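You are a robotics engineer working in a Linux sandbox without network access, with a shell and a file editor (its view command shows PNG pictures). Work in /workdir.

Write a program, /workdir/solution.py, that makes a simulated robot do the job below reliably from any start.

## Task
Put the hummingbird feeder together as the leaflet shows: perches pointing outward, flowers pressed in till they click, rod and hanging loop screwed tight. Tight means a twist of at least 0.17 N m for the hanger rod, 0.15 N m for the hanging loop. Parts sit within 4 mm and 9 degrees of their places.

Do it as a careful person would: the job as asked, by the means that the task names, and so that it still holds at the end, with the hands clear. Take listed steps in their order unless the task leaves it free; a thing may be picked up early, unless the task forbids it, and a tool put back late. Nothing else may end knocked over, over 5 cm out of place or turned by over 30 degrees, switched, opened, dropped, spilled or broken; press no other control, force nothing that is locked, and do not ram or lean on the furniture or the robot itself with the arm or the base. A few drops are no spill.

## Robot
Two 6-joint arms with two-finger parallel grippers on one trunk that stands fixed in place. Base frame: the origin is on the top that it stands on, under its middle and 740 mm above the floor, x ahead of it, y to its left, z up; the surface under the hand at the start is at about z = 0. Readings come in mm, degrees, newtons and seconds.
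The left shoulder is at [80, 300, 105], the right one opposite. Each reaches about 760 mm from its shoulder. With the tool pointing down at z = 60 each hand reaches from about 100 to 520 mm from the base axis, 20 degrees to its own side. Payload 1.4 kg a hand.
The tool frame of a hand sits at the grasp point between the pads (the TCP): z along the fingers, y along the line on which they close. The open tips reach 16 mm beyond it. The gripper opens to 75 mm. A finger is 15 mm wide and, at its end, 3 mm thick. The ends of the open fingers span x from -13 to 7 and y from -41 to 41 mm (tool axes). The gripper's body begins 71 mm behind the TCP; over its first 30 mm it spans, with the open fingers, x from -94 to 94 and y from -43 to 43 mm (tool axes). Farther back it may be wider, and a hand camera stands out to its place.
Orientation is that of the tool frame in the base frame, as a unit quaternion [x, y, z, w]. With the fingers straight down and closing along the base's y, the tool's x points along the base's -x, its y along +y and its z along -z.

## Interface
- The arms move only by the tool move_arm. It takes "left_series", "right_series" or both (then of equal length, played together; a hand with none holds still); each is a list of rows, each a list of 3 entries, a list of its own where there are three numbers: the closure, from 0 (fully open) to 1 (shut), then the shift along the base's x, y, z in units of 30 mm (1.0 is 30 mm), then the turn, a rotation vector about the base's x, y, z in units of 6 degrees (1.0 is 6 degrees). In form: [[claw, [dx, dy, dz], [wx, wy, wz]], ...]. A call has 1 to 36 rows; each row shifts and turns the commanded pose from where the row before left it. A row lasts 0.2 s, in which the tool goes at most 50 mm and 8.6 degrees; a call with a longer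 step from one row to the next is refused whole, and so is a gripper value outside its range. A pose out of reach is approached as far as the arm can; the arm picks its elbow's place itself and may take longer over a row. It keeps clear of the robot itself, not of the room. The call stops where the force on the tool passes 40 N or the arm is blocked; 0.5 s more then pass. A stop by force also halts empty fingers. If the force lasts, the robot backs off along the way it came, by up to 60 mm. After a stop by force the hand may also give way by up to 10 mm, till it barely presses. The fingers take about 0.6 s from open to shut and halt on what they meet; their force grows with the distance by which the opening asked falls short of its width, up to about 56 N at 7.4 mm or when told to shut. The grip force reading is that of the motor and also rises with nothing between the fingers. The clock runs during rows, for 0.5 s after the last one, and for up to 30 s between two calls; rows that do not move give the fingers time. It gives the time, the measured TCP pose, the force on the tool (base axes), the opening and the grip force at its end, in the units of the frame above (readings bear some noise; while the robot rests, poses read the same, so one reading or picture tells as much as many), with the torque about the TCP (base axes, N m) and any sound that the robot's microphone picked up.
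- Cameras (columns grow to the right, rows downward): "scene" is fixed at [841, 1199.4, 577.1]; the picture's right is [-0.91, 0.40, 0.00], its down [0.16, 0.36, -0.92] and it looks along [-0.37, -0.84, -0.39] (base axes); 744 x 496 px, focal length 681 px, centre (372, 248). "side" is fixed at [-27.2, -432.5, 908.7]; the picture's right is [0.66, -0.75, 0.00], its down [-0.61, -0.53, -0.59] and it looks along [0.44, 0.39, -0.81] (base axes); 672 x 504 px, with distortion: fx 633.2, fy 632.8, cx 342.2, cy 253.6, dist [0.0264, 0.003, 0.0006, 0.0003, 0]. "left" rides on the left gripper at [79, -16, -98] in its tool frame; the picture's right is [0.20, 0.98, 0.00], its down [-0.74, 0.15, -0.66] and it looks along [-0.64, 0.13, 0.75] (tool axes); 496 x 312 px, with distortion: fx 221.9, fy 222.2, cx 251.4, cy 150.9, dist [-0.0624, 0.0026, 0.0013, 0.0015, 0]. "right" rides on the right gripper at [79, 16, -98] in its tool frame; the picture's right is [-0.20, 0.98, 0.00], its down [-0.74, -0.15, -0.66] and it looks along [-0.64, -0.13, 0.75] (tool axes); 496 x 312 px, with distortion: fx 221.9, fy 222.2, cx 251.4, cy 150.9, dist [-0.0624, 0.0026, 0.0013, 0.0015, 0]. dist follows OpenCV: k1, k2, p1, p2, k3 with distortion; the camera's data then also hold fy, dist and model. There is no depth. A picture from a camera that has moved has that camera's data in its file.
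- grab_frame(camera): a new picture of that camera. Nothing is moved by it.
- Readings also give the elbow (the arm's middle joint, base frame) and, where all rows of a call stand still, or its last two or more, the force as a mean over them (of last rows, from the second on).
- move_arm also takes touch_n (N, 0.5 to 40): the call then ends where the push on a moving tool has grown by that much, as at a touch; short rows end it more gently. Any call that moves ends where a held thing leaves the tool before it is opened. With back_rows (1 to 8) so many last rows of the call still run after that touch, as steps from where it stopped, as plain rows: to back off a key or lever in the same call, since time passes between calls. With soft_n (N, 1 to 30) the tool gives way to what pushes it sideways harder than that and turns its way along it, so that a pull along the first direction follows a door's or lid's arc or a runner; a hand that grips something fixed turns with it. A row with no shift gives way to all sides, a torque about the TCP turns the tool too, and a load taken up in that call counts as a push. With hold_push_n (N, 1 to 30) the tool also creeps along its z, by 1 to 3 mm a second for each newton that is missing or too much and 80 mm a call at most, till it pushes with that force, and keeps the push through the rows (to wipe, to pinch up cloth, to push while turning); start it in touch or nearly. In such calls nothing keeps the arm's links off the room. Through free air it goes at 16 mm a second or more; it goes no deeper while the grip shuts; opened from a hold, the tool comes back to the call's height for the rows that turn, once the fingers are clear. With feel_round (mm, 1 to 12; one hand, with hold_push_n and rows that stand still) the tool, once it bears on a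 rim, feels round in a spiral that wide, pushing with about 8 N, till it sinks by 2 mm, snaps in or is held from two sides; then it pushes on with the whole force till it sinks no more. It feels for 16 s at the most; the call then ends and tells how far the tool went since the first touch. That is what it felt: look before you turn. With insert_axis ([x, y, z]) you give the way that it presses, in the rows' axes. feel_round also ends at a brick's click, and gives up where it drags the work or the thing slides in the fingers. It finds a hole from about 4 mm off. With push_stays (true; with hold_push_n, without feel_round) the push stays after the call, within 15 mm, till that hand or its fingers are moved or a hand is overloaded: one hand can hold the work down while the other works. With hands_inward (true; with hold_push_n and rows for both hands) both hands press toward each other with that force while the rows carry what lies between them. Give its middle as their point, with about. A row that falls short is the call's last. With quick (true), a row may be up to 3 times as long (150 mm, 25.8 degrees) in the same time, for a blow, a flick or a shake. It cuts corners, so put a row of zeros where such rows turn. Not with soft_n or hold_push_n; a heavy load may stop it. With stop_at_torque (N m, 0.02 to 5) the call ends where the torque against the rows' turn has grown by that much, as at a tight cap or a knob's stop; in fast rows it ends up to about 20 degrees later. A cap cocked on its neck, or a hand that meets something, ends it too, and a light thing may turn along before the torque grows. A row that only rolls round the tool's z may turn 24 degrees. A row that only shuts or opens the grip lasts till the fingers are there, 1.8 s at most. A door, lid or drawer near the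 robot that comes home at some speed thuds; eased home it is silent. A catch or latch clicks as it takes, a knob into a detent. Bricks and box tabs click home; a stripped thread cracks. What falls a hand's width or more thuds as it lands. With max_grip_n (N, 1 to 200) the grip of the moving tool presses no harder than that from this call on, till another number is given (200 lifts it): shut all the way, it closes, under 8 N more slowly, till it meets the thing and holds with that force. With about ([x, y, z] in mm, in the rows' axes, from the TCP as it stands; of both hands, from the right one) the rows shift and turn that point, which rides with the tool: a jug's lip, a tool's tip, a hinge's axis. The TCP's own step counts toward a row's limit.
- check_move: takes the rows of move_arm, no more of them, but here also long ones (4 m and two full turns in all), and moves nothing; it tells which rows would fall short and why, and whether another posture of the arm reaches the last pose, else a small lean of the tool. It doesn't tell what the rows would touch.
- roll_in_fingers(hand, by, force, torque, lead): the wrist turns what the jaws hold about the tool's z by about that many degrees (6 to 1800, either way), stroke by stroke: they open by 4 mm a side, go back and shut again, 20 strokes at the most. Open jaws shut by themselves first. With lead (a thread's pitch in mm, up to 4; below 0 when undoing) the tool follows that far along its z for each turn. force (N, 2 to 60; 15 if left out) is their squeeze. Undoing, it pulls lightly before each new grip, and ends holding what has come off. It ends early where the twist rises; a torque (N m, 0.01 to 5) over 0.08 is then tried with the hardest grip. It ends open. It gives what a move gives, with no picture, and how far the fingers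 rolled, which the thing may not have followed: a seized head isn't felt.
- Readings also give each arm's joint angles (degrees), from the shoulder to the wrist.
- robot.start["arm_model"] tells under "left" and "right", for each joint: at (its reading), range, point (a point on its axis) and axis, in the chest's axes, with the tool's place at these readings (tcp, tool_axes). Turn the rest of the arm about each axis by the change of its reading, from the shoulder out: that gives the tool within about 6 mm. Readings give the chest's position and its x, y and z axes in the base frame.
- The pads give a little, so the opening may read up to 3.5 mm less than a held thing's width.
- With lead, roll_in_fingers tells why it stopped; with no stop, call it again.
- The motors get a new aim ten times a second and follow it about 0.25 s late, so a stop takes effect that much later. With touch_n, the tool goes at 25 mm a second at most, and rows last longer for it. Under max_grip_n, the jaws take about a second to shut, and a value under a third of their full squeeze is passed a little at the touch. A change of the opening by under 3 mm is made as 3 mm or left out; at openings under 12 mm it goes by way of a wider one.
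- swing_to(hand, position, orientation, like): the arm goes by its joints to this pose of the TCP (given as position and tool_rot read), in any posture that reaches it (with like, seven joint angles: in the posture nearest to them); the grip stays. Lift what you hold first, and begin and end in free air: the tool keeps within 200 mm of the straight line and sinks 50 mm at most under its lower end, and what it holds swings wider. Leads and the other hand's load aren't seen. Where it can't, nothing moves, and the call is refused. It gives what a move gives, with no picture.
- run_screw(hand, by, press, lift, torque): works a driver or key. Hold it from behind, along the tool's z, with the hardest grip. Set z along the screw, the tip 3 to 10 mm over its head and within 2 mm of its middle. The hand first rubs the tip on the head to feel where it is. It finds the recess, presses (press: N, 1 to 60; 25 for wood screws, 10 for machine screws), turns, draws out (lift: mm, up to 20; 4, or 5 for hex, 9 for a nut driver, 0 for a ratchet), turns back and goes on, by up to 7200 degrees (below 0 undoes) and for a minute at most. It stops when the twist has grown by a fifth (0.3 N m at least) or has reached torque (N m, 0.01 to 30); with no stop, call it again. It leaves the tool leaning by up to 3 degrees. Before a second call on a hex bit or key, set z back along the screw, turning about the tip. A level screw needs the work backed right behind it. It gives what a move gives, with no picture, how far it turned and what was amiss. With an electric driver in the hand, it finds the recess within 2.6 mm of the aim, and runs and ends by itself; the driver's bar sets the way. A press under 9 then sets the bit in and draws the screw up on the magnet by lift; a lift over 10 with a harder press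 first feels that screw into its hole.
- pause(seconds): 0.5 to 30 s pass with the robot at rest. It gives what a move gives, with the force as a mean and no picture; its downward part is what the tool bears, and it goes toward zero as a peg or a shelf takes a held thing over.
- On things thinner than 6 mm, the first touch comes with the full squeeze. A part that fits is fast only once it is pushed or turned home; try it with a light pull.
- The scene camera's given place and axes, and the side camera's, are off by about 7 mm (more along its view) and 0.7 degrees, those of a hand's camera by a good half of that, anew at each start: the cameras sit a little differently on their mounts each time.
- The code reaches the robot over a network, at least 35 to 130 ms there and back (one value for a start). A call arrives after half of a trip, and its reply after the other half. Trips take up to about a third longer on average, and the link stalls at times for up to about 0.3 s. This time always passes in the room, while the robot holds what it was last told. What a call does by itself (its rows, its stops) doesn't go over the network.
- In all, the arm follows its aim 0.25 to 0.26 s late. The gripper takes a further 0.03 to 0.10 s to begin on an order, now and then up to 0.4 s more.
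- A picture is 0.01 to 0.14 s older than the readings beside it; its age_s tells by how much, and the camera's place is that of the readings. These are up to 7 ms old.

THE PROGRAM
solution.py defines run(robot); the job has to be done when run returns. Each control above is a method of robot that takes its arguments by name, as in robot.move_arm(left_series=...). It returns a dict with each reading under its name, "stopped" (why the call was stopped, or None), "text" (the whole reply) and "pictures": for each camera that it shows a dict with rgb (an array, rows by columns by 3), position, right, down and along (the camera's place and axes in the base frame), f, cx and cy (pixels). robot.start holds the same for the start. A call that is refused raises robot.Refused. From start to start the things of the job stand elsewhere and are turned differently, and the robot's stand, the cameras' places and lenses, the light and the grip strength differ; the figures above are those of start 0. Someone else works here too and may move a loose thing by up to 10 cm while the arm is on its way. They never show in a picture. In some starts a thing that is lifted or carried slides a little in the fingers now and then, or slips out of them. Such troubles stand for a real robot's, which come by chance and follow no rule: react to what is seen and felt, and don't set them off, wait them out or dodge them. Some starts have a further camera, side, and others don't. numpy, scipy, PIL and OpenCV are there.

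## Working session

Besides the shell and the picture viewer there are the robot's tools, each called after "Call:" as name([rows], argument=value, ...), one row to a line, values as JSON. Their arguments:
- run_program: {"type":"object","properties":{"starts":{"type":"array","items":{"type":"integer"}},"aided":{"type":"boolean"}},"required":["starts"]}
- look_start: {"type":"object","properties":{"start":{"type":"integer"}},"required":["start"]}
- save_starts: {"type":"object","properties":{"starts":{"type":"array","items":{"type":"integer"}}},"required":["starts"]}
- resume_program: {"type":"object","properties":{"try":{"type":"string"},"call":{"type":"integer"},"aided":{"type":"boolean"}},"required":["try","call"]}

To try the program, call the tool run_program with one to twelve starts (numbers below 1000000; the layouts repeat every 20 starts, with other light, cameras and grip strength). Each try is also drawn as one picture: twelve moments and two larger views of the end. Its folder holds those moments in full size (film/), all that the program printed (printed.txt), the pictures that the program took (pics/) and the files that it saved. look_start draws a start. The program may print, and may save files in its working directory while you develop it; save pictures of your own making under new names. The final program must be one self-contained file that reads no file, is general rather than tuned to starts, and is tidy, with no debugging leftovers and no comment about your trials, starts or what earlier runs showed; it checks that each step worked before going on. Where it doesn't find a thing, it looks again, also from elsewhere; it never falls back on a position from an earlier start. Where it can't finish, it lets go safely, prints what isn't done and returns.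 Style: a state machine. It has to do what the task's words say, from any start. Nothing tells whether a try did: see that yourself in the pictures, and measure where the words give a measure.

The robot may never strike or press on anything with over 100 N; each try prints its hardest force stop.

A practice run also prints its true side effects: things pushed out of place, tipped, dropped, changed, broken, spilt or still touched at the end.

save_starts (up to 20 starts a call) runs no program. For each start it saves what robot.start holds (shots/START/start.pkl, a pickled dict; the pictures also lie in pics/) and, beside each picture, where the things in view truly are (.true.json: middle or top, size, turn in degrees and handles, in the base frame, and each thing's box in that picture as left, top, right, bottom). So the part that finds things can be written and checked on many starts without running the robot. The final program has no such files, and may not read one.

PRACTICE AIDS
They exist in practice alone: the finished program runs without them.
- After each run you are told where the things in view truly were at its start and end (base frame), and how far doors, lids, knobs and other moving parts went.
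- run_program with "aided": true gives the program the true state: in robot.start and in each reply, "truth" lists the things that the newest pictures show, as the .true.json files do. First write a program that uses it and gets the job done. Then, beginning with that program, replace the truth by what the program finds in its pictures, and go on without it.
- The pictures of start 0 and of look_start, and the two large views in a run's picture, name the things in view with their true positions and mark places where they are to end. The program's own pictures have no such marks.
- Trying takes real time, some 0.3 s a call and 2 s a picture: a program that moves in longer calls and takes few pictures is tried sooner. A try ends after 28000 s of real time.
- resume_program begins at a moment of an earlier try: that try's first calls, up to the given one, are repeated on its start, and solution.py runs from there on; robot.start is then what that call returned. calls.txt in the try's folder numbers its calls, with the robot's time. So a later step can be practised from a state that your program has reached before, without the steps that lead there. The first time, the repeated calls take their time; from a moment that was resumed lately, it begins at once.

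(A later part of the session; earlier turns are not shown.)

```bash
cd /workdir && sed -n 1,330p src/p90*
```

```text
# ---------------------------------------------------------------- the job
WANTED = [(COVER, 1), (FLOWER, 4), (MOAT, 1), (ROD, 1), (LOOP, 1), (PERCH, 4)]   # the plainest colours first
WHOLE_TABLE = on_table(10, TABLE[10::10, 10::10]).reshape(-1, 3)
PATIENCE, MOST_STATES = 12, 900   # setbacks in a row without a part gained; states in all
AMPLE, TIGHT, BARELY_TIGHT = 0.4, 0.27, 0.19   # N m: the twist aimed at; what will do; what will do if the pads keep slipping
IDLE_TWIST = 0.06                              # what the motors' friction adds to the reading


class Job:
    """The state machine: each state does one step, checks it and returns the next state."""

    def __init__(self, robot):
        self.robot = robot
        self.arms = [Arm(robot, name) for name in SIDES]
        self.world = World(self.arms)
        self.world.things = [Thing(kind, np.eye(4)) for kind in (UNSEEN_PARTS, UNSEEN_ROD, UNSEEN_LEAFLET)]
        self.feeder = self.move = self.seat = self.stroke = self.lost = None
        self.views, self.leads = [], []   # views that still show how things lie; spots worth a closer look
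        self.taps = []                    # by how much the part seemed too high whenever it met the rim of its socket
        self.missed = None                # where a part was last given up for lost
        self.calibrated = self.sited = self.astray = self.watched = self.home = self.inspected = False
        self.rounds = self.searches = self.setbacks = self.tries = self.turned = self.stalls = self.draws = 0

    def run(self):
        state = self.begin
        for _ in range(MOST_STATES):
            try:
                state = state()
            except (Trouble, self.robot.Refused) as trouble:
                print(f"{state.__name__}: {trouble}")
                self.setbacks += 1
                state = self.recover
            if state is None or self.setbacks > PATIENCE:
                break
        self.stand_down()

    @property
    def step(self):
        return self.feeder.steps_left()[0]

    def decide(self):
        if self.feeder is None:
            return self.find_basin
        if not self.calibrated:
            return self.calibrate_arms
        if self.astray:
            return self.find_feeder_again
        if self.lost:
            return self.stand_back
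        if any(arm.load for arm in self.arms):
            return self.line_up if self.move.mounts else self.lay_down
        if any(len(self.world.all(kind)) < count for kind, count in WANTED):
            return self.search
        if not self.sited:
            return self.choose_site
        if not self.feeder.steps_left():
            return None if self.inspected else self.inspect
        if self.feeder.slack(self.step):
            return self.take_thread if self.step.thread else self.press_flower
        return self.choose_part

    # ------------------------------------------------------------ looking
    def look_from(self, arm, postures):
        self.world.park(self.world.other(arm))
        views = []
        for q in postures:
            self.world.go(arm, q)
            views.append(self.world.look(arm))
        return views

    def survey(self, spots, count):
        """Views down on some spots of the table, by each arm that is near enough."""
        self.rounds += 1
        views = []
        for arm in self.arms:
            near = spots[np.linalg.norm(spots[:, :2] - arm.foot, axis=1) < 660]
            if len(near):
                self.world.park(self.world.other(arm))
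                views += self.look_from(arm, lookouts(self.world, arm, near, count, self.rounds))
        return views

    def close_looks(self, point, count, arm=None, near=190, far=270):
        """Views of a point from different sides."""
        self.rounds += 1
        arm = arm or min(self.arms, key=lambda arm: norm(point[:2] - arm.foot) + 1000 * bool(arm.load))
        self.world.park(self.world.other(arm))
        Q = vantages(self.world, arm, point, near, far, seed=self.rounds)
        Q = Q if len(Q) > 10 else vantages(self.world, arm, point, near, far + 200, 3000, seed=self.rounds)
        return self.look_from(arm, handy(arm, Q, point, count) if len(Q) else [])

    def begin(self):
        for arm in self.arms:
            arm.resync()
            arm.grip(WIDEST)
        return self.decide

    def find_basin(self):
        self.views += self.survey(WHOLE_TABLE, 6)
        for arm in self.arms:
            own = [view for view in self.views if view.arm is arm]
            arm.white = np.median([view.own_white() for view in own], 0) if own else None
            for view in own:
                view.balance(arm.white)
        T = find_basin(self.views, BASIN.mesh)
        if T is None:
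            raise Trouble("the basin is not in sight")
        self.feeder = Feeder(self.world, self.world.add(BASIN, T, []))
        return self.decide

    def calibrate_arms(self):
        """Looks at the basin from all round and learns from that where hands and cameras truly are."""
        basin = self.feeder.basin
        self.rounds += 1
        for arm in reversed(self.arms):
            self.world.park(self.world.other(arm))
            Q = vantages(self.world, arm, basin.centre, 200, 340, 2000, 30, seed=self.rounds)
            self.views += self.look_from(arm, varied(Q, arm.q, 8) if len(Q) else [])
        fingers = {arm: fit_fingers(arm, self.views) for arm in self.arms}
        for _ in range(2):
            seen = [(view, sight_basin(view, BASIN.mesh, basin.T)) for view in self.views]
            sightings = [Sighting(view, basin, found) for view, found in seen if found.score > 0.55 and found.seen > 150]
            if min(sum(s.arm is arm for s in sightings) for arm in self.arms) < 5 or np.median(calibrate(self.arms, sightings, fingers)) > 4:
                self.world.drop(BASIN)
                self.feeder, self.views = None, []
                raise Trouble("the views of the basin do not agree")
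            for view in self.views:
                self.world.frame(view)
        self.calibrated = True
        self.world.explain(self.views)
        return self.take_stock

    def take_stock(self):
        """Finds in the views what has not been found yet."""
        world, self.leads = self.world, []
        for kind, probes, turns in FURNISHINGS:
            if not world.all(kind):
                score, T = find_furnishing(self.views, kind, probes, turns)
                if score > 0.2:
                    views = best_views(self.views, apply(T, kind.centre * (1, 1, 0.3)), 8)
                    world.add(kind, fit(views, kind.mesh, T, spread((6, 6, 0.01), (0.01, 0.01, 3))).T, self.views)
        for kind, count in WANTED:
            doubtful = find_parts(world, self.views, kind, count - len(world.all(kind)), np.interp(self.searches, (1, 5), (0.66, 0.5)))
            self.leads += doubtful[:count - len(world.all(kind))]
        for unseen, found in ((UNSEEN_LEAFLET, world.all(LEAFLET)), (UNSEEN_ROD, world.all(ROD)), (UNSEEN_PARTS, self.decide() != self.search)):
            if found:
                world.drop(unseen)
        return self.decide

    def search(self):
        """Looks again for missing parts: closely where they may be, and now and then over the whole table."""
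        self.searches += 1
        self.setbacks += self.searches > 3
        if self.leads and self.searches % 3:
            views = [view for spot in self.leads for view in self.close_looks(np.r_[spot[:2], 10], 3)]
        else:
            views = self.survey(WHOLE_TABLE, 6)
        self.world.explain(views, (BASIN, COVER) if self.sited else ())
        self.views = (self.views + views)[-40:] if self.searches % 4 else views
        return self.take_stock

    def lose(self, thing, spot):
        """Notes that a thing is not where it was taken to be, so that it is looked for round a spot."""
        self.views, self.leads, self.searches = [], [spot], 0
        if thing is self.feeder.basin:
            self.astray = True
        else:
            self.lost = thing

    def stand_back(self):
        """Takes the hands away from a lost part. Unless it has fallen right into its seat, they keep out of where it may be."""
        thing = self.lost
        with contextlib.suppress(Trouble):
            for arm in self.arms:
                self.world.park(arm)
                arm.grip(WIDEST)
            if thing.place is not None:
                views = self.close_looks(thing.centre, 3, self.move.arm)
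                self.feeder.sight(views)
                found, seated = self.sight_mounted(thing, views)
                if seated and found.score > 0.55:
                    self.lost = None
                    return self.check_part
        self.world.things.remove(thing)
        self.world.things += [Thing(kind, np.eye(4)) for kind in [UNSEEN_PARTS] + [UNSEEN_ROD] * (thing.kind is ROD)]
        self.lost = None
        return self.decide

    def sight_feeder(self, views, others=None, doubt=4.0):
        if not self.feeder.sight(views, others, doubt):
            self.lose(self.feeder.basin, self.feeder.basin.centre)
            raise Trouble("the feeder is not where it was")

    def find_feeder_again(self):
        feeder, middle = self.feeder, self.feeder.basin.centre
        self.searches += 1
        views = self.close_looks(middle, 3, None, 300, 380) if self.searches % 3 else self.survey(WHOLE_TABLE, 4)
        T = find_basin(views, feeder.mesh(), heading(feeder.T[:3, 0]))
        if T is None:
            raise Trouble("the feeder is not in sight")
        feeder.move_to(T)
        self.astray = not feeder.sight(best_views(views, feeder.basin.centre, 3))
        self.sited &= norm(feeder.basin.centre - middle) < 20 or len(feeder.parts(ROD)) > 0
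        return self.decide

    # ------------------------------------------------------------ choosing
    def layouts(self, thing):
        """Ways to put a thing down, as poses and prices; the better sort first."""
        if thing is self.feeder.basin:
            yield basin_sites(self.world, thing, self.feeder.parts())
            return
        if thing.kind is self.step.kind:
            yield or_dropped(*handy_layouts(self.world, thing, self.feeder.goals(self.step), self.step.rise))
        yield or_dropped(*turned_layouts(self.world, thing))

    def plan_laying(self, thing):
        moves = (plan_move(self.world, thing, *layouts, firm=False) for layouts in self.layouts(thing))
        return next((move for move in moves if move.cost < np.inf), Move())

    def choose_site(self):
        """The feeder is built where both hands reach all of it."""
        self.move = self.plan_laying(self.feeder.basin)
        self.sited = self.move.cost == np.inf or gap(self.move.goal, self.feeder.T)[0] < 1
        return self.decide if self.sited else self.approach

    def choose_part(self):
        """Takes the handiest part for the step; if none can go straight on, one is laid better, or what is in its way."""
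        world, step = self.world, self.step
        loose = self.feeder.loose(step.kind)
        self.move = handiest(plan_move(world, thing, self.feeder.goals(step), rise=step.rise) for thing in loose)
        self.move.mounts, self.seat, self.watched, self.tries, self.taps = self.move.cost < np.inf, None, False, 0, []
        if not self.move.mounts:
            self.move = handiest(map(self.plan_laying, loose))
        if self.move.cost == np.inf:
            near = [thing for kind, _ in WANTED for thing in self.feeder.loose(kind)
                    if any(0 < norm(thing.centre - part.centre) < kind.size + 60 for part in loose)]
            self.move = handiest(map(self.plan_laying, near))
        if self.move.cost == np.inf:
            world.failed = []
            self.lose(loose[0], loose[0].centre)
            raise Trouble(f"there is no way to take the {step.kind.name}")
        return self.approach

    # ------------------------------------------------------------ taking
    def give_up_taking(self, why):
        thing = self.move.thing
        self.world.failed.append(thing.T @ self.move.tool)
        self.lose(thing, thing.centre)
        raise Trouble(why)

    def sight_part(self, thing, views):
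        """Corrects the pose of a thing that lies on the table; gives it up for lost if it is not there."""
        if thing is self.feeder.basin:
            there = self.feeder.sight(views)
        else:
            found = refit(views, thing, self.world.meshes_near(thing.centre, 120, [thing]))
            found_again = self.missed is not None and norm(self.missed - thing.centre) < 6
            there = found.score > (0.3 if found_again else 0.62)
            thing.T = settled(thing.kind, found.T) if there and found.score > 0.5 else thing.T
        if not there:
            self.missed = thing.centre
            self.give_up_taking(f"the {thing.kind.name} is not as it was seen")

    def approach(self):
        world, move = self.world, self.move
        arm, thing, before = move.arm, move.thing, move.thing.T
        Q = arm.reach(np.array([moved(thing.T @ move.tool, height * UP) for height in (65, 50, LIFT)]))
        q = Q[np.argmax(arm.room(Q) > 2)]
        wide = world.clearance(arm, q[None], hand_balls(arm.side, WIDEST), other=False)[0] > 10
        world.park(world.other(arm))
        arm.grip(WIDEST if wide else move.grip.width + SLACK)
        self.views = self.look_from(arm, [q])
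        self.sight_part(thing, self.views)
        same = (np.array(gap(before @ move.tool, thing.T @ move.tool)) < (15, 25)).all()
        return self.grasp if same and taking_costs(world, arm, thing, move.grip, move.tool[None])[0] < np.inf else self.decide

    def grasp(self):
        world, move = self.world, self.move
        arm, thing, grip = move.arm, move.thing, move.grip
        arm.grip(grip.width + SLACK)
        arm.line(moved(thing.T @ move.tool, 20 * UP))
        self.sight_part(thing, [world.look(arm)] + self.views)
        self.views, self.missed, T = [], None, thing.T @ move.tool
        tip = apply(inv(move.tool), grip.spot)
        arm.line(T, 4)
        if apply(arm.pose, tip)[2] > apply(T, tip)[2] + 1.2:
            arm.nod(tip, apply(T, tip)[2])
        arm.grip(0, grip.squeeze)
        if not fits(arm.width, grip.width):
            self.give_up_taking(f"the fingers did not close on the {thing.kind.name} as they should")
        arm.load, arm.hold = thing, grip.squared(move.tool, inv(arm.pose) @ thing.T)
        arm.line(moved(T, LIFT * UP), 5, push=np.r_[0, 0, BASIN_WEIGHT * (thing.kind is BASIN), 0, 0, 0])
        self.sight_load(arm, world.look(arm))
        return self.decide

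    def sight_load(self, arm, view):
        """Checks that a hand still holds its load, and measures how."""
        if not fits(arm.width, self.move.grip.width):
            raise Trouble(f"the {arm.load.kind.name} has slipped in the fingers")
        found = fit_held(view, self.move, self.world.meshes_near(arm.pose[:3, 3], 80, [arm.load]))
        if found.score > 0.5:
            hold = inv(arm.pose) @ found.T
            arm.hold = blend(arm.hold, hold, 0.55 if (np.array(gap(hold, arm.hold)) < (1.5, 3)).all() else 1)
        return found.score > 0.5

    # ------------------------------------------------------------ putting down
    def let_go(self, arm, width, rise):
        """Opens the fingers as wide as there is room for, and takes them away without brushing anything."""
        arm.load = None
        if arm.push.any():
            arm.press(0)
        openings = np.minimum(width + np.array([24, 16, 8]), WIDEST)
        costs, paths = zip(*(self.world.way_out(arm, opening, rise) for opening in openings))
        k = int(np.argmin(np.array(costs) + (0, 0.05, 0.1)))
        arm.grip(openings[k])
        arm.follow(paths[k])

    def lay_down(self):
        world, move = self.world, self.move
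        arm, thing = move.arm, move.thing
        for goals, prices in self.layouts(thing):
            k = cheapest_end(world, arm, thing, goals @ inv(arm.hold), prices, move.grip, LIFT)[1]
            if k is not None:
                break
        else:
            raise Trouble(f"there is no place for the {thing.kind.name}")
        self.sight_load(arm, self.look_from(arm, [moved(goals[k], LIFT * UP) @ inv(arm.hold)])[0])
        arm.line(goals[k] @ inv(arm.hold), 4, free=False)
        lowest = apply(arm.hold, thing.kind.mesh.V[apply(arm.pose @ arm.hold, thing.kind.mesh.V)[:, 2].argmin()])
        arm.nod(lowest, apply(goals[k], thing.kind.mesh.V)[:, 2].min() - 1.5)
        thing.T = arm.pose @ arm.hold
```

```bash
cd /workdir && sed -n 330,660p src/p90*
```

```text
        thing.T = arm.pose @ arm.hold
        self.let_go(arm, move.grip.width, LIFT)
        if thing is self.feeder.basin:
            self.feeder.move_to(levelled(thing.T))
            self.sited, self.astray = True, not self.feeder.sight(self.close_looks(thing.centre, 2, arm))
        else:
            self.setbacks += 1
            self.lose(thing, thing.centre)
        return self.decide

    # ------------------------------------------------------------ putting together
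    def goal(self, above=0.0):
        return moved(self.feeder.parts(self.step.carrier)[0].T @ self.seat, above * UP)

    def height(self, arm):
        """How far the part in a hand is above its seat."""
        return (arm.pose @ arm.hold - self.goal())[2, 3]

    def measure(self, arm, doubt):
        """One picture tells both how the part is held and where its socket is, so the arm's own errors drop out."""
        view = self.world.look(arm)
        load = arm.load.kind.mesh.at(arm.pose @ arm.hold)
        self.sight_feeder([view], load, doubt)
        if self.step.carrier is COVER:
            self.feeder.sight_cover([view], load)
        if not self.sight_load(arm, view):
            self.move.mounts = False
            raise Trouble(f"the {arm.load.kind.name} is not seen well in the fingers")
        if self.watched:
            self.cross_check(arm, view)

    def cross_check(self, arm, own):
        """The other hand's camera looks across the holding hand's line of sight, and corrects where the socket is."""
        feeder, view = self.feeder, self.world.look(self.world.other(arm))
        T, mesh, gripper = arm.pose @ arm.hold, arm.load.kind.mesh, gripper_mesh(arm.width).at(arm.pose)
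        whole = fit([view], feeder.mesh(), feeder.T, spread((5, 5, 3), (0.5, 0.5, 2)), mesh.at(T) + gripper, 16, levelled(feeder.T), most=400)
        others = feeder.mesh().at(whole.T) + gripper
        part = fit([view], mesh, best_shift(view, mesh, T, 8, others), spread(3, 3), others, 4, T, np.zeros(3))
        if min(whole.score, part.score) > 0.5:
            miss = (feeder.T @ inv(whole.T) @ part.T - T)[:3, 3]
            mine, theirs = vagueness(own, T[:3, 3]), vagueness(view, T[:3, 3]) + np.linalg.inv(part.info)[:3, :3]
            feeder.move_to(moved(feeder.T, -mine @ np.linalg.solve(mine + theirs, miss)))

    def post_watcher(self, arm):
        self.rounds += 1
        q = watching_posture(self.world, self.world.other(arm), self.rounds)
        if q is not None:
            self.world.go(self.world.other(arm), q)
            self.watched, self.taps = True, []

    def line_up(self):
        step, arm = self.step, self.move.arm
        tools = self.feeder.goals(step) @ inv(arm.hold)
        prices = np.array([gap(T, arm.pose)[1] / 200 for T in tools])
        k = cheapest_end(self.world, arm, arm.load, shift(z=2) @ tools, prices, self.move.grip, step.rise)[1]
        self.tries += 1
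        if k is None or self.tries > 5:
            self.move.mounts = False
            return self.lay_down
        self.seat = self.feeder.seats(step)[k]
        if not self.watched or gap(tools[k], arm.pose)[1] > 10:
            self.world.park(self.world.other(arm))
            self.watched = False
        self.world.go(arm, moved(tools[k], step.rise * UP))
        self.measure(arm, 4)
        if gap(tools[k], self.goal() @ inv(arm.hold))[1] > 6:
            return self.line_up
        if not self.watched and (self.taps or step.kind in (MOAT, LOOP)):
            self.post_watcher(arm)
            self.measure(arm, 2)
        return self.enter

    def aim_off(self, arm):
        """How far beside the socket to aim. A picture leaves distances in doubt, and the height of a tap on the rim tells them."""
        sight = unit(apply(arm.pose, arm.hold[:3, 3]) - apply(arm.pose, arm.mount[:3, 3]))
        error = np.clip(sum(self.taps) / (len(self.taps) + 0.2) / sight[2], -3, 3) * sight * (1, 1, 0) * (not self.watched)
        k = max(len(self.taps) - 1, 0)
        return error + rz(heading(sight)) @ (0.8 * np.cos(2.4 * k), 0.4 * np.sin(2.4 * k), 0) * k ** 0.5

    def enter(self):
        """Sets the part's end into the mouth of its socket."""
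        step, arm = self.step, self.move.arm
        off = self.aim_off(arm)
        for _ in range(3):
            arm.hover(moved(self.goal(step.touch), off) @ inv(arm.hold), arm.hold[:3, 3], step.lead + 4)
            self.measure(arm, 1.5)
            if norm(arm.miss(arm.hold[:3, 3], self.goal(step.touch)[:3, 3] + off)) < 0.9:
                break
        arm.heard = ""
        arm.nod(arm.hold[:3, 3], self.goal(step.touch - 7)[2, 3])
        if -3.5 < self.height(arm) - step.touch < -1.5:
            arm.stir(5, 6)
        if self.height(arm) - step.touch < -3.5:
            return self.push_home
        self.measure(arm, 1.5)
        self.taps.append(self.height(arm) - step.touch)
        arm.line(moved(arm.pose, (step.lead + 10) * UP), 4)
        return self.enter if len(self.taps) % (4 if self.watched else 2) else self.line_up

    def push_home(self):
        step, arm = self.step, self.move.arm
        arm.line(moved(arm.pose, -self.height(arm) * UP), 2.5, free=False)
        arm.press(3)
        for force in (9, 16) if step.kind is FLOWER else ():
            if "snap" not in arm.heard:
                arm.press(force, 4)
        for radius in (4, 7):
            if self.height(arm) > min(0.4 * step.touch, 5.5) and "snap" not in arm.heard:
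                arm.stir(radius, 8)
        if step.kind is LOOP:
            self.measure(arm, 1.5)
        aside = norm((arm.pose @ arm.hold - self.goal())[:2, 3])
        if "snap" not in arm.heard and not (-2.5 < self.height(arm) < min(0.55 * step.touch, 6.5) and aside < 6.5):
            raise Trouble(f"the {step.kind.name} did not go home")
        self.feeder.attach(arm.load, inv(self.feeder.T) @ self.goal())
        self.let_go(arm, self.move.grip.width, step.rise)
        self.move.thing.tight = step.kind is FLOWER and "snap" in arm.heard
        return self.check_part

    def press_flower(self):
        """Presses a flower that has not clicked yet with the tips of the shut fingers."""
        arm, flower = self.move.arm, self.feeder.slack(self.step)[0]
        tool = flower.T @ inv(arm.hold)
        self.world.go(arm, moved(tool, 25 * UP))
        self.feeder.sight([self.world.look(arm)], doubt=2)
        arm.grip(0, 10)
        top = apply(flower.T, (0, 0, 22))
        arm.hover(moved(tool, top - apply(tool, FINGERTIP)), FINGERTIP, 5, 0.8)
        arm.nod(FINGERTIP, top[2] - 3)
        self.tries += 1
        for force in (10, 16, 22, 28, 33):
            if "snap" not in arm.heard:
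                arm.press(force, 4)
        arm.press(0)
        arm.line(moved(arm.pose, 30 * UP), 5)
        arm.grip(self.move.grip.width + SLACK)
        if "snap" not in arm.heard:
            print("a flower does not click, however hard it is pressed")
        flower.tight = "snap" in arm.heard or self.tries > 2
        return self.decide

    def sight_mounted(self, thing, views):
        """Fits a mounted part afresh; gives the fit, and whether that is in its place."""
        found = fit(views, thing.kind.mesh, thing.T, spread(2, 5), self.feeder.mesh([thing]).at(self.feeder.T))
        tilt = gap(found.T, thing.T)[1] if thing.kind is PERCH else angle_between(found.T[:3, 2], UP) / DEG
        return found, norm(apply(found.T, thing.kind.centre) - thing.centre) < 3.5 and tilt < 8

    def confirm(self, thing, views, arm=None):
        """Makes sure that a mounted part sits in its place, by a closer look if need be. If it does not, it counts as loose again."""
        found, seated = self.sight_mounted(thing, views)
        if seated and found.score > 0.55:
            return
        views = self.close_looks(thing.centre, 3, arm)
        self.sight_feeder(views)
        found, seated = self.sight_mounted(thing, views)
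        if seated and found.score > 0.35:
            return
        if found.score > 0.55:
            thing.T = found.T
        else:
            self.lose(thing, thing.centre)
        thing.place, thing.tight = None, False
        raise Trouble(f"the {thing.kind.name} does not sit in its place")

    def check_part(self):
        arm, thing = self.move.arm, self.move.thing
        views = [self.world.look(arm)]
        self.feeder.sight(views)
        self.confirm(thing, views, arm)
        print(f"{thing.kind.name} {len(self.feeder.parts(thing.kind))} is on")
        self.setbacks = self.tries = self.turned = self.stalls = self.draws = 0
        self.world.failed = []
        return self.decide

    # ------------------------------------------------------------ screwing
    def hub(self):
        return apply(self.feeder.T, (0, 0, self.step.thread.height))

    def facing(self):
        """The heading of the part that is being screwed on, if it is a flat one."""
        return heading(self.feeder.parts(LOOP)[0].T[:3, 0]) if self.step.kind is LOOP else None

    def take_thread(self):
        """Brings an open hand round the part, where it has a long stroke before it."""
        world, thread, facing = self.world, self.step.thread, self.facing()
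        strokes = plan_strokes(world, self.hub(), thread)
        if not strokes:
            raise Trouble(f"no hand can turn the {self.step.kind.name}")
        self.stroke = max(strokes, key=lambda stroke: min(stroke.room(facing if self.home else None), 170 * DEG)
                          + stroke.tool[2, 2] * -0.8 + 0.2 * (stroke.arm is self.move.arm))
        arm, start = self.stroke.arm, self.stroke.start(facing)
        world.park(world.other(arm))
        arm.grip(thread.opening)
        self.sight_feeder(self.look_from(arm, [self.stroke.at(self.hub(), start)[0] @ shift(z=-35)]))
        arm.line(self.stroke.at(self.hub(), start)[0], 5)
        return self.tighten if self.home else self.screw

    def swing(self, to, down=0.0, step=7.5, **how):
        """Leads the hand round the feeder's axis to a heading."""
        stroke = self.stroke
        headings = np.linspace(stroke.now(), to, int(abs(to - stroke.now()) / (step * DEG)) + 2)[1:]
        stroke.arm.follow(stroke.arm.reach(stroke.at(self.hub() - down * UP, headings)), **how)

    def run_up(self):
        """Leads the open hand back and a little forward again, so that the joints' friction won't pass for torque. Gives its heading."""
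        start = min(self.stroke.start(self.facing()), self.stroke.first - 6 * DEG)
        self.swing(start + 6 * DEG, still=0)
        self.swing(start)
        return start

    def twist(self, to, limit, **how):
        """Turns the part in the fingers; tells whether its torque reached a limit."""
        try:
            self.swing(to, free=False, stop_at_torque=limit, **how)
        except Trouble as trouble:
            if "torque" not in str(trouble):
                raise
            return True
        return False

    def grip_thread(self, squeeze):
        self.stroke.arm.grip(0, squeeze)
        if self.stroke.arm.width < self.step.thread.width - 3.5:
            raise Trouble(f"the fingers missed the {self.step.kind.name}")

    def note_turn(self, facing):
        """Books where the part that is being screwed on has got to."""
        step = self.step
        sunk = step.thread.travel if self.home else min(self.turned, step.thread.travel)
        self.feeder.attach(self.feeder.parts(step.kind)[0], pose(rz(facing - heading(self.feeder.T[:3, 0])), step.seats[0][:3, 3] - sunk * UP))

    def screw(self):
        """One stroke. A stall shows that the thread is home if it comes when it is due, or again and again."""
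        kind, thread, stroke, arm = self.step.kind, self.step.thread, self.stroke, self.stroke.arm
        self.grip_thread(thread.squeeze)
        start = stroke.now()
        stalled = arm.width > thread.width + 4 or self.twist(stroke.last, 0.12, down=0.4)
        self.turned, self.stalls = self.turned + (start - stroke.now()) / (2 * np.pi), (self.stalls + 1) * stalled
        self.home = stalled and (self.turned > thread.turns or self.stalls > 2)
        self.note_turn(stroke.now())
        if self.turned > 2 * thread.travel + 4:
            raise Trouble(f"the {kind.name} does not come home")
        arm.grip(thread.opening)
        if not stalled:
            self.swing(stroke.start(self.facing()))
        elif not self.home:
            self.run_up()
        view = self.world.look(arm)
        self.feeder.sight([view], doubt=1.5)
        if self.home and kind is LOOP:
            loop = self.feeder.parts(LOOP)[0]
            fits = [fit([view], LOOP.mesh, loop.T @ pose(rz(turn * DEG)), spread(1, (1, 1, 15)), reach=4) for turn in (0, 20, 40)]
            self.note_turn(heading(max(fits, key=lambda found: found.score).T[:3, 0]))
            if stroke.room(self.facing()) < 45 * DEG:
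                self.back_off(arm)
                return self.take_thread
        return self.tighten if self.home else self.screw

    def tighten(self):
        """Presses the feeder down so that it stays, and draws the thread up bit by bit till the twist is ample or the pads slip."""
        thread, stroke, arm = self.step.thread, self.stroke, self.stroke.arm
        thing, start = self.feeder.parts(self.step.kind)[0], self.run_up()
        self.grip_thread(200)
        arm.press(thread.press)
        twist = 0.0
        for to in np.arange(start, max(start - thread.draw * DEG, stroke.last), -6 * DEG)[1:]:
            if twist < AMPLE:
                twist = max(twist, AMPLE if self.twist(to, AMPLE, step=2, still=0) else arm.felt[5] - IDLE_TWIST)
        arm.press(0)
        self.home = twist > 0.1
        self.turned, self.draws = self.turned + (start - stroke.now()) / (2 * np.pi), self.draws + self.home
        self.note_turn(stroke.now())
        arm.grip(thread.opening)
        self.back_off(arm)
        if twist > TIGHT or (self.draws > 3 and twist > BARELY_TIGHT):
            print(f"{thing.kind.name} is tight, at about {twist:.2f} N m")
            thing.tight, self.home, self.setbacks = True, False, 0
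        elif self.draws > 5:
            raise Trouble(f"the {thing.kind.name} does not get tight")
        return self.decide

    def inspect(self):
        """A last look at the small parts, which a hand might have brushed out of their places."""
        views = self.close_looks(apply(self.feeder.T, (0, 0, 50)), 3, None, 280, 360)
        self.feeder.sight(views)
        for thing in self.feeder.parts(PERCH) + self.feeder.parts(FLOWER):
            self.confirm(thing, views)
        self.inspected = True
        return self.decide

    # ------------------------------------------------------------ when something has gone wrong
    def back_off(self, arm):
        """Takes a hand away from whatever it is close to."""
        if self.world.clearance(arm, arm.q[None], arm.balls(), other=False)[0] < 12:
            arm.follow(self.world.way_out(arm, arm.width, 50)[1])

    def recover(self):
        """Stops pushing, notes what has been dropped, and brings the hands into free air."""
        self.watched = False
        for arm in self.arms:
            if arm.load and arm.width < self.move.grip.width / 2:
                if self.move.mounts and self.seat is not None and norm((arm.pose - self.goal())[:2, 3]) < 70:
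                    self.feeder.attach(arm.load, inv(self.feeder.T) @ self.goal())
                self.lose(arm.load, arm.pose[:3, 3])
                arm.load = None
            with contextlib.suppress(Trouble):
                arm.press(-BASIN_WEIGHT * (arm.load is not None and arm.load.kind is BASIN))
            with contextlib.suppress(Trouble):
                if not arm.load and arm.closure == 1:
                    arm.grip(min(arm.width + SLACK, WIDEST))
                self.back_off(arm)
            arm.resync()
        return self.decide

    def stand_down(self):
        """Lets go safely, takes the hands clear and tells what is not done."""
        for action in [self.lay_down] * any(arm.load for arm in self.arms) + [self.recover] * bool(self.setbacks) + [
                lambda arm=arm: self.world.park(arm) for arm in self.arms]:
            try:
                action()
            except (Trouble, self.robot.Refused) as trouble:
                print(f"standing down: {trouble}")
        if self.lost:
            self.world.things.remove(self.lost)
        left = self.feeder.steps_left() if self.feeder else STEPS
        print("not done: " + ", ".join(step.kind.name for step in left) if left else "the feeder is together")


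def run(robot):
    Job(robot).run()
```

```bash
cd /workdir && grep -n "squared\|\.flat\|\.play" src/p*.py; sed -n 1,114p src/p00*; grep -n "def fit_held" -A22 src/p70*
```

```text
src/p10_mesh.py:88:    front = np.flatnonzero((volume < -1e-6) & near.all(1))
src/p20_view.py:153:        shown = np.flatnonzero(shown & (np.minimum(a[:, 2], b[:, 2]) > 15))
src/p40_arm.py:31:        for k in np.flatnonzero(joints):
src/p50_world.py:148:        big = links + np.flatnonzero(radii[0, links:] > 8)
src/p50_world.py:220:    small = np.flatnonzero(balls[0, :, 3] <= 8)
src/p70_find.py:277:    prior = tool @ grip.squared(move.tool, move.arm.hold)
src/p70_find.py:278:    tolerance, pivot = grip.play(prior, tool[:3, 1]), np.array(grip.spot, float)
src/p80_plan.py:14:        self.axis, self.flat = axis, len(across) <= 4
src/p80_plan.py:20:    def squared(self, tool, hold):
src/p80_plan.py:22:        across = tool[:3, 1] if self.flat else np.cross(np.cross(self.axis, hold[1, :3]), self.axis)
src/p80_plan.py:29:        return spread((2.5, 0.6, 2.5), (0.7, 8, 0.7) if self.flat else (3, 8, 1.5), np.c_[axis, closing, np.cross(axis, closing)])
src/p80_plan.py:265:            for first in np.flatnonzero(fair & ~np.roll(fair, 1)):
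src/p90_job.py:290:        arm.load, arm.hold = thing, grip.squared(move.tool, inv(arm.pose) @ thing.T)
"""Assembles the hummingbird feeder with two soft arms and their hand cameras."""
import contextlib
import copy
import itertools

import cv2
import numpy as np
from scipy.optimize import least_squares
from scipy.spatial import cKDTree
from scipy.spatial.transform import Rotation

cv2.setNumThreads(1)

# ---------------------------------------------------------------- rigid motions
DEG = np.pi / 180
X_AXIS, Y_AXIS, UP = np.eye(3)
DOWNWARD = np.diag([-1.0, 1.0, -1.0])


def rx(a):
    c, s = np.cos(a), np.sin(a)
    return np.array([[1, 0, 0], [0, c, -s], [0, s, c]])


def ry(a):
    c, s = np.cos(a), np.sin(a)
    return np.array([[c, 0, s], [0, 1, 0], [-s, 0, c]])


def rz(a):
    c, s = np.cos(a), np.sin(a)
    return np.array([[c, -s, 0], [s, c, 0], [0, 0, 1]])


def rotation(vector):
    return cv2.Rodrigues(np.asarray(vector, float))[0]


def rotvec(R):
    return Rotation.from_matrix(R).as_rotvec()


def pose(R=None, p=(0, 0, 0)):
    T = np.eye(4)
    if R is not None:
        T[:3, :3] = R
    T[:3, 3] = p
    return T


def shift(x=0.0, y=0.0, z=0.0):
    return pose(None, (x, y, z))


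def inv(T):
    return pose(T[:3, :3].T, -T[:3, :3].T @ T[:3, 3])


def apply(T, points):
    return np.asarray(points, float) @ T[:3, :3].T + T[:3, 3]


def moved(T, by):
    return pose(T[:3, :3], T[:3, 3] + by)


def turned(T, R, about):
    return pose(R @ T[:3, :3], about + R @ (T[:3, 3] - about))


def norm(v):
    return float(np.linalg.norm(v))


def unit(v):
    v = np.asarray(v, float)
    return v / (np.linalg.norm(v, axis=-1, keepdims=True) + 1e-12)


def angle_between(a, b):
    return float(np.arccos(np.clip(unit(a) @ unit(b), -1, 1)))


def align(a, b):
    """The least rotation that takes direction a to direction b."""
    axis = np.cross(a, b)
    if norm(axis) < 1e-9:
        axis = np.cross(a, (0.3, 0.5, 0.8))
    return rotation(unit(axis) * angle_between(a, b))


def gap(A, B):
    """Distance (mm) and angle (degrees) between two poses."""
    cosine = (np.trace(A[:3, :3].T @ B[:3, :3]) - 1) / 2
    return norm(A[:3, 3] - B[:3, 3]), float(np.arccos(np.clip(cosine, -1, 1)) / DEG)


def blend(A, B, t):
    R = rotation(t * rotvec(B[:3, :3] @ A[:3, :3].T)) @ A[:3, :3]
    return pose(R, A[:3, 3] + t * (B[:3, 3] - A[:3, 3]))


def wrap(a, period=2 * np.pi):
    return (a + period / 2) % period - period / 2


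def heading(v):
    return float(np.arctan2(v[1], v[0]))


def sigmoid(x):
    return 1 / (1 + np.exp(-np.clip(x, -30, 30)))


274:def fit_held(view, move, others=None):
275-    """Fits the thing in an arm's fingers; it may have slid, or swung round the line on which they close."""
276-    kind, grip, tool = move.thing.kind, move.grip, move.arm.pose
277-    prior = tool @ grip.squared(move.tool, move.arm.hold)
278-    tolerance, pivot = grip.play(prior, tool[:3, 1]), np.array(grip.spot, float)
279-    found = true_turn([view], kind, fit([view], kind.mesh, tool @ move.arm.hold, tolerance, others, prior=prior, centre=pivot), tolerance, others)
280-    for swings in ((0,), (-15, 15), (-35, 35)):
281-        guesses = [turned(prior, rotation(tool[:3, 1] * swing * DEG), apply(prior, pivot)) for swing in swings if found.score < 0.7]
282-        found = better(found, [fit([view], kind.mesh, best_shift(view, kind.mesh, T, 16, others), tolerance / 3, others, prior=T, centre=pivot)
283-                               for T in guesses])
284-    return found
285-
286-
287-def vagueness(view, point):
288-    """The covariance of a point that one view has placed: it tells directions far better than distances."""
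289-    sight = unit(point - view.T[:3, 3])
290-    return 0.35 ** 2 * np.eye(3) + 2.5 ** 2 * np.outer(sight, sight)
291-
292-
293-def origin_doubt(view, mesh, T, others):
294-    """The covariance that a fit in a view would leave for a mesh's origin."""
295-    outline = Outline(view, mesh, T, others, 80)
296-    outline.keep(outline.border())
```

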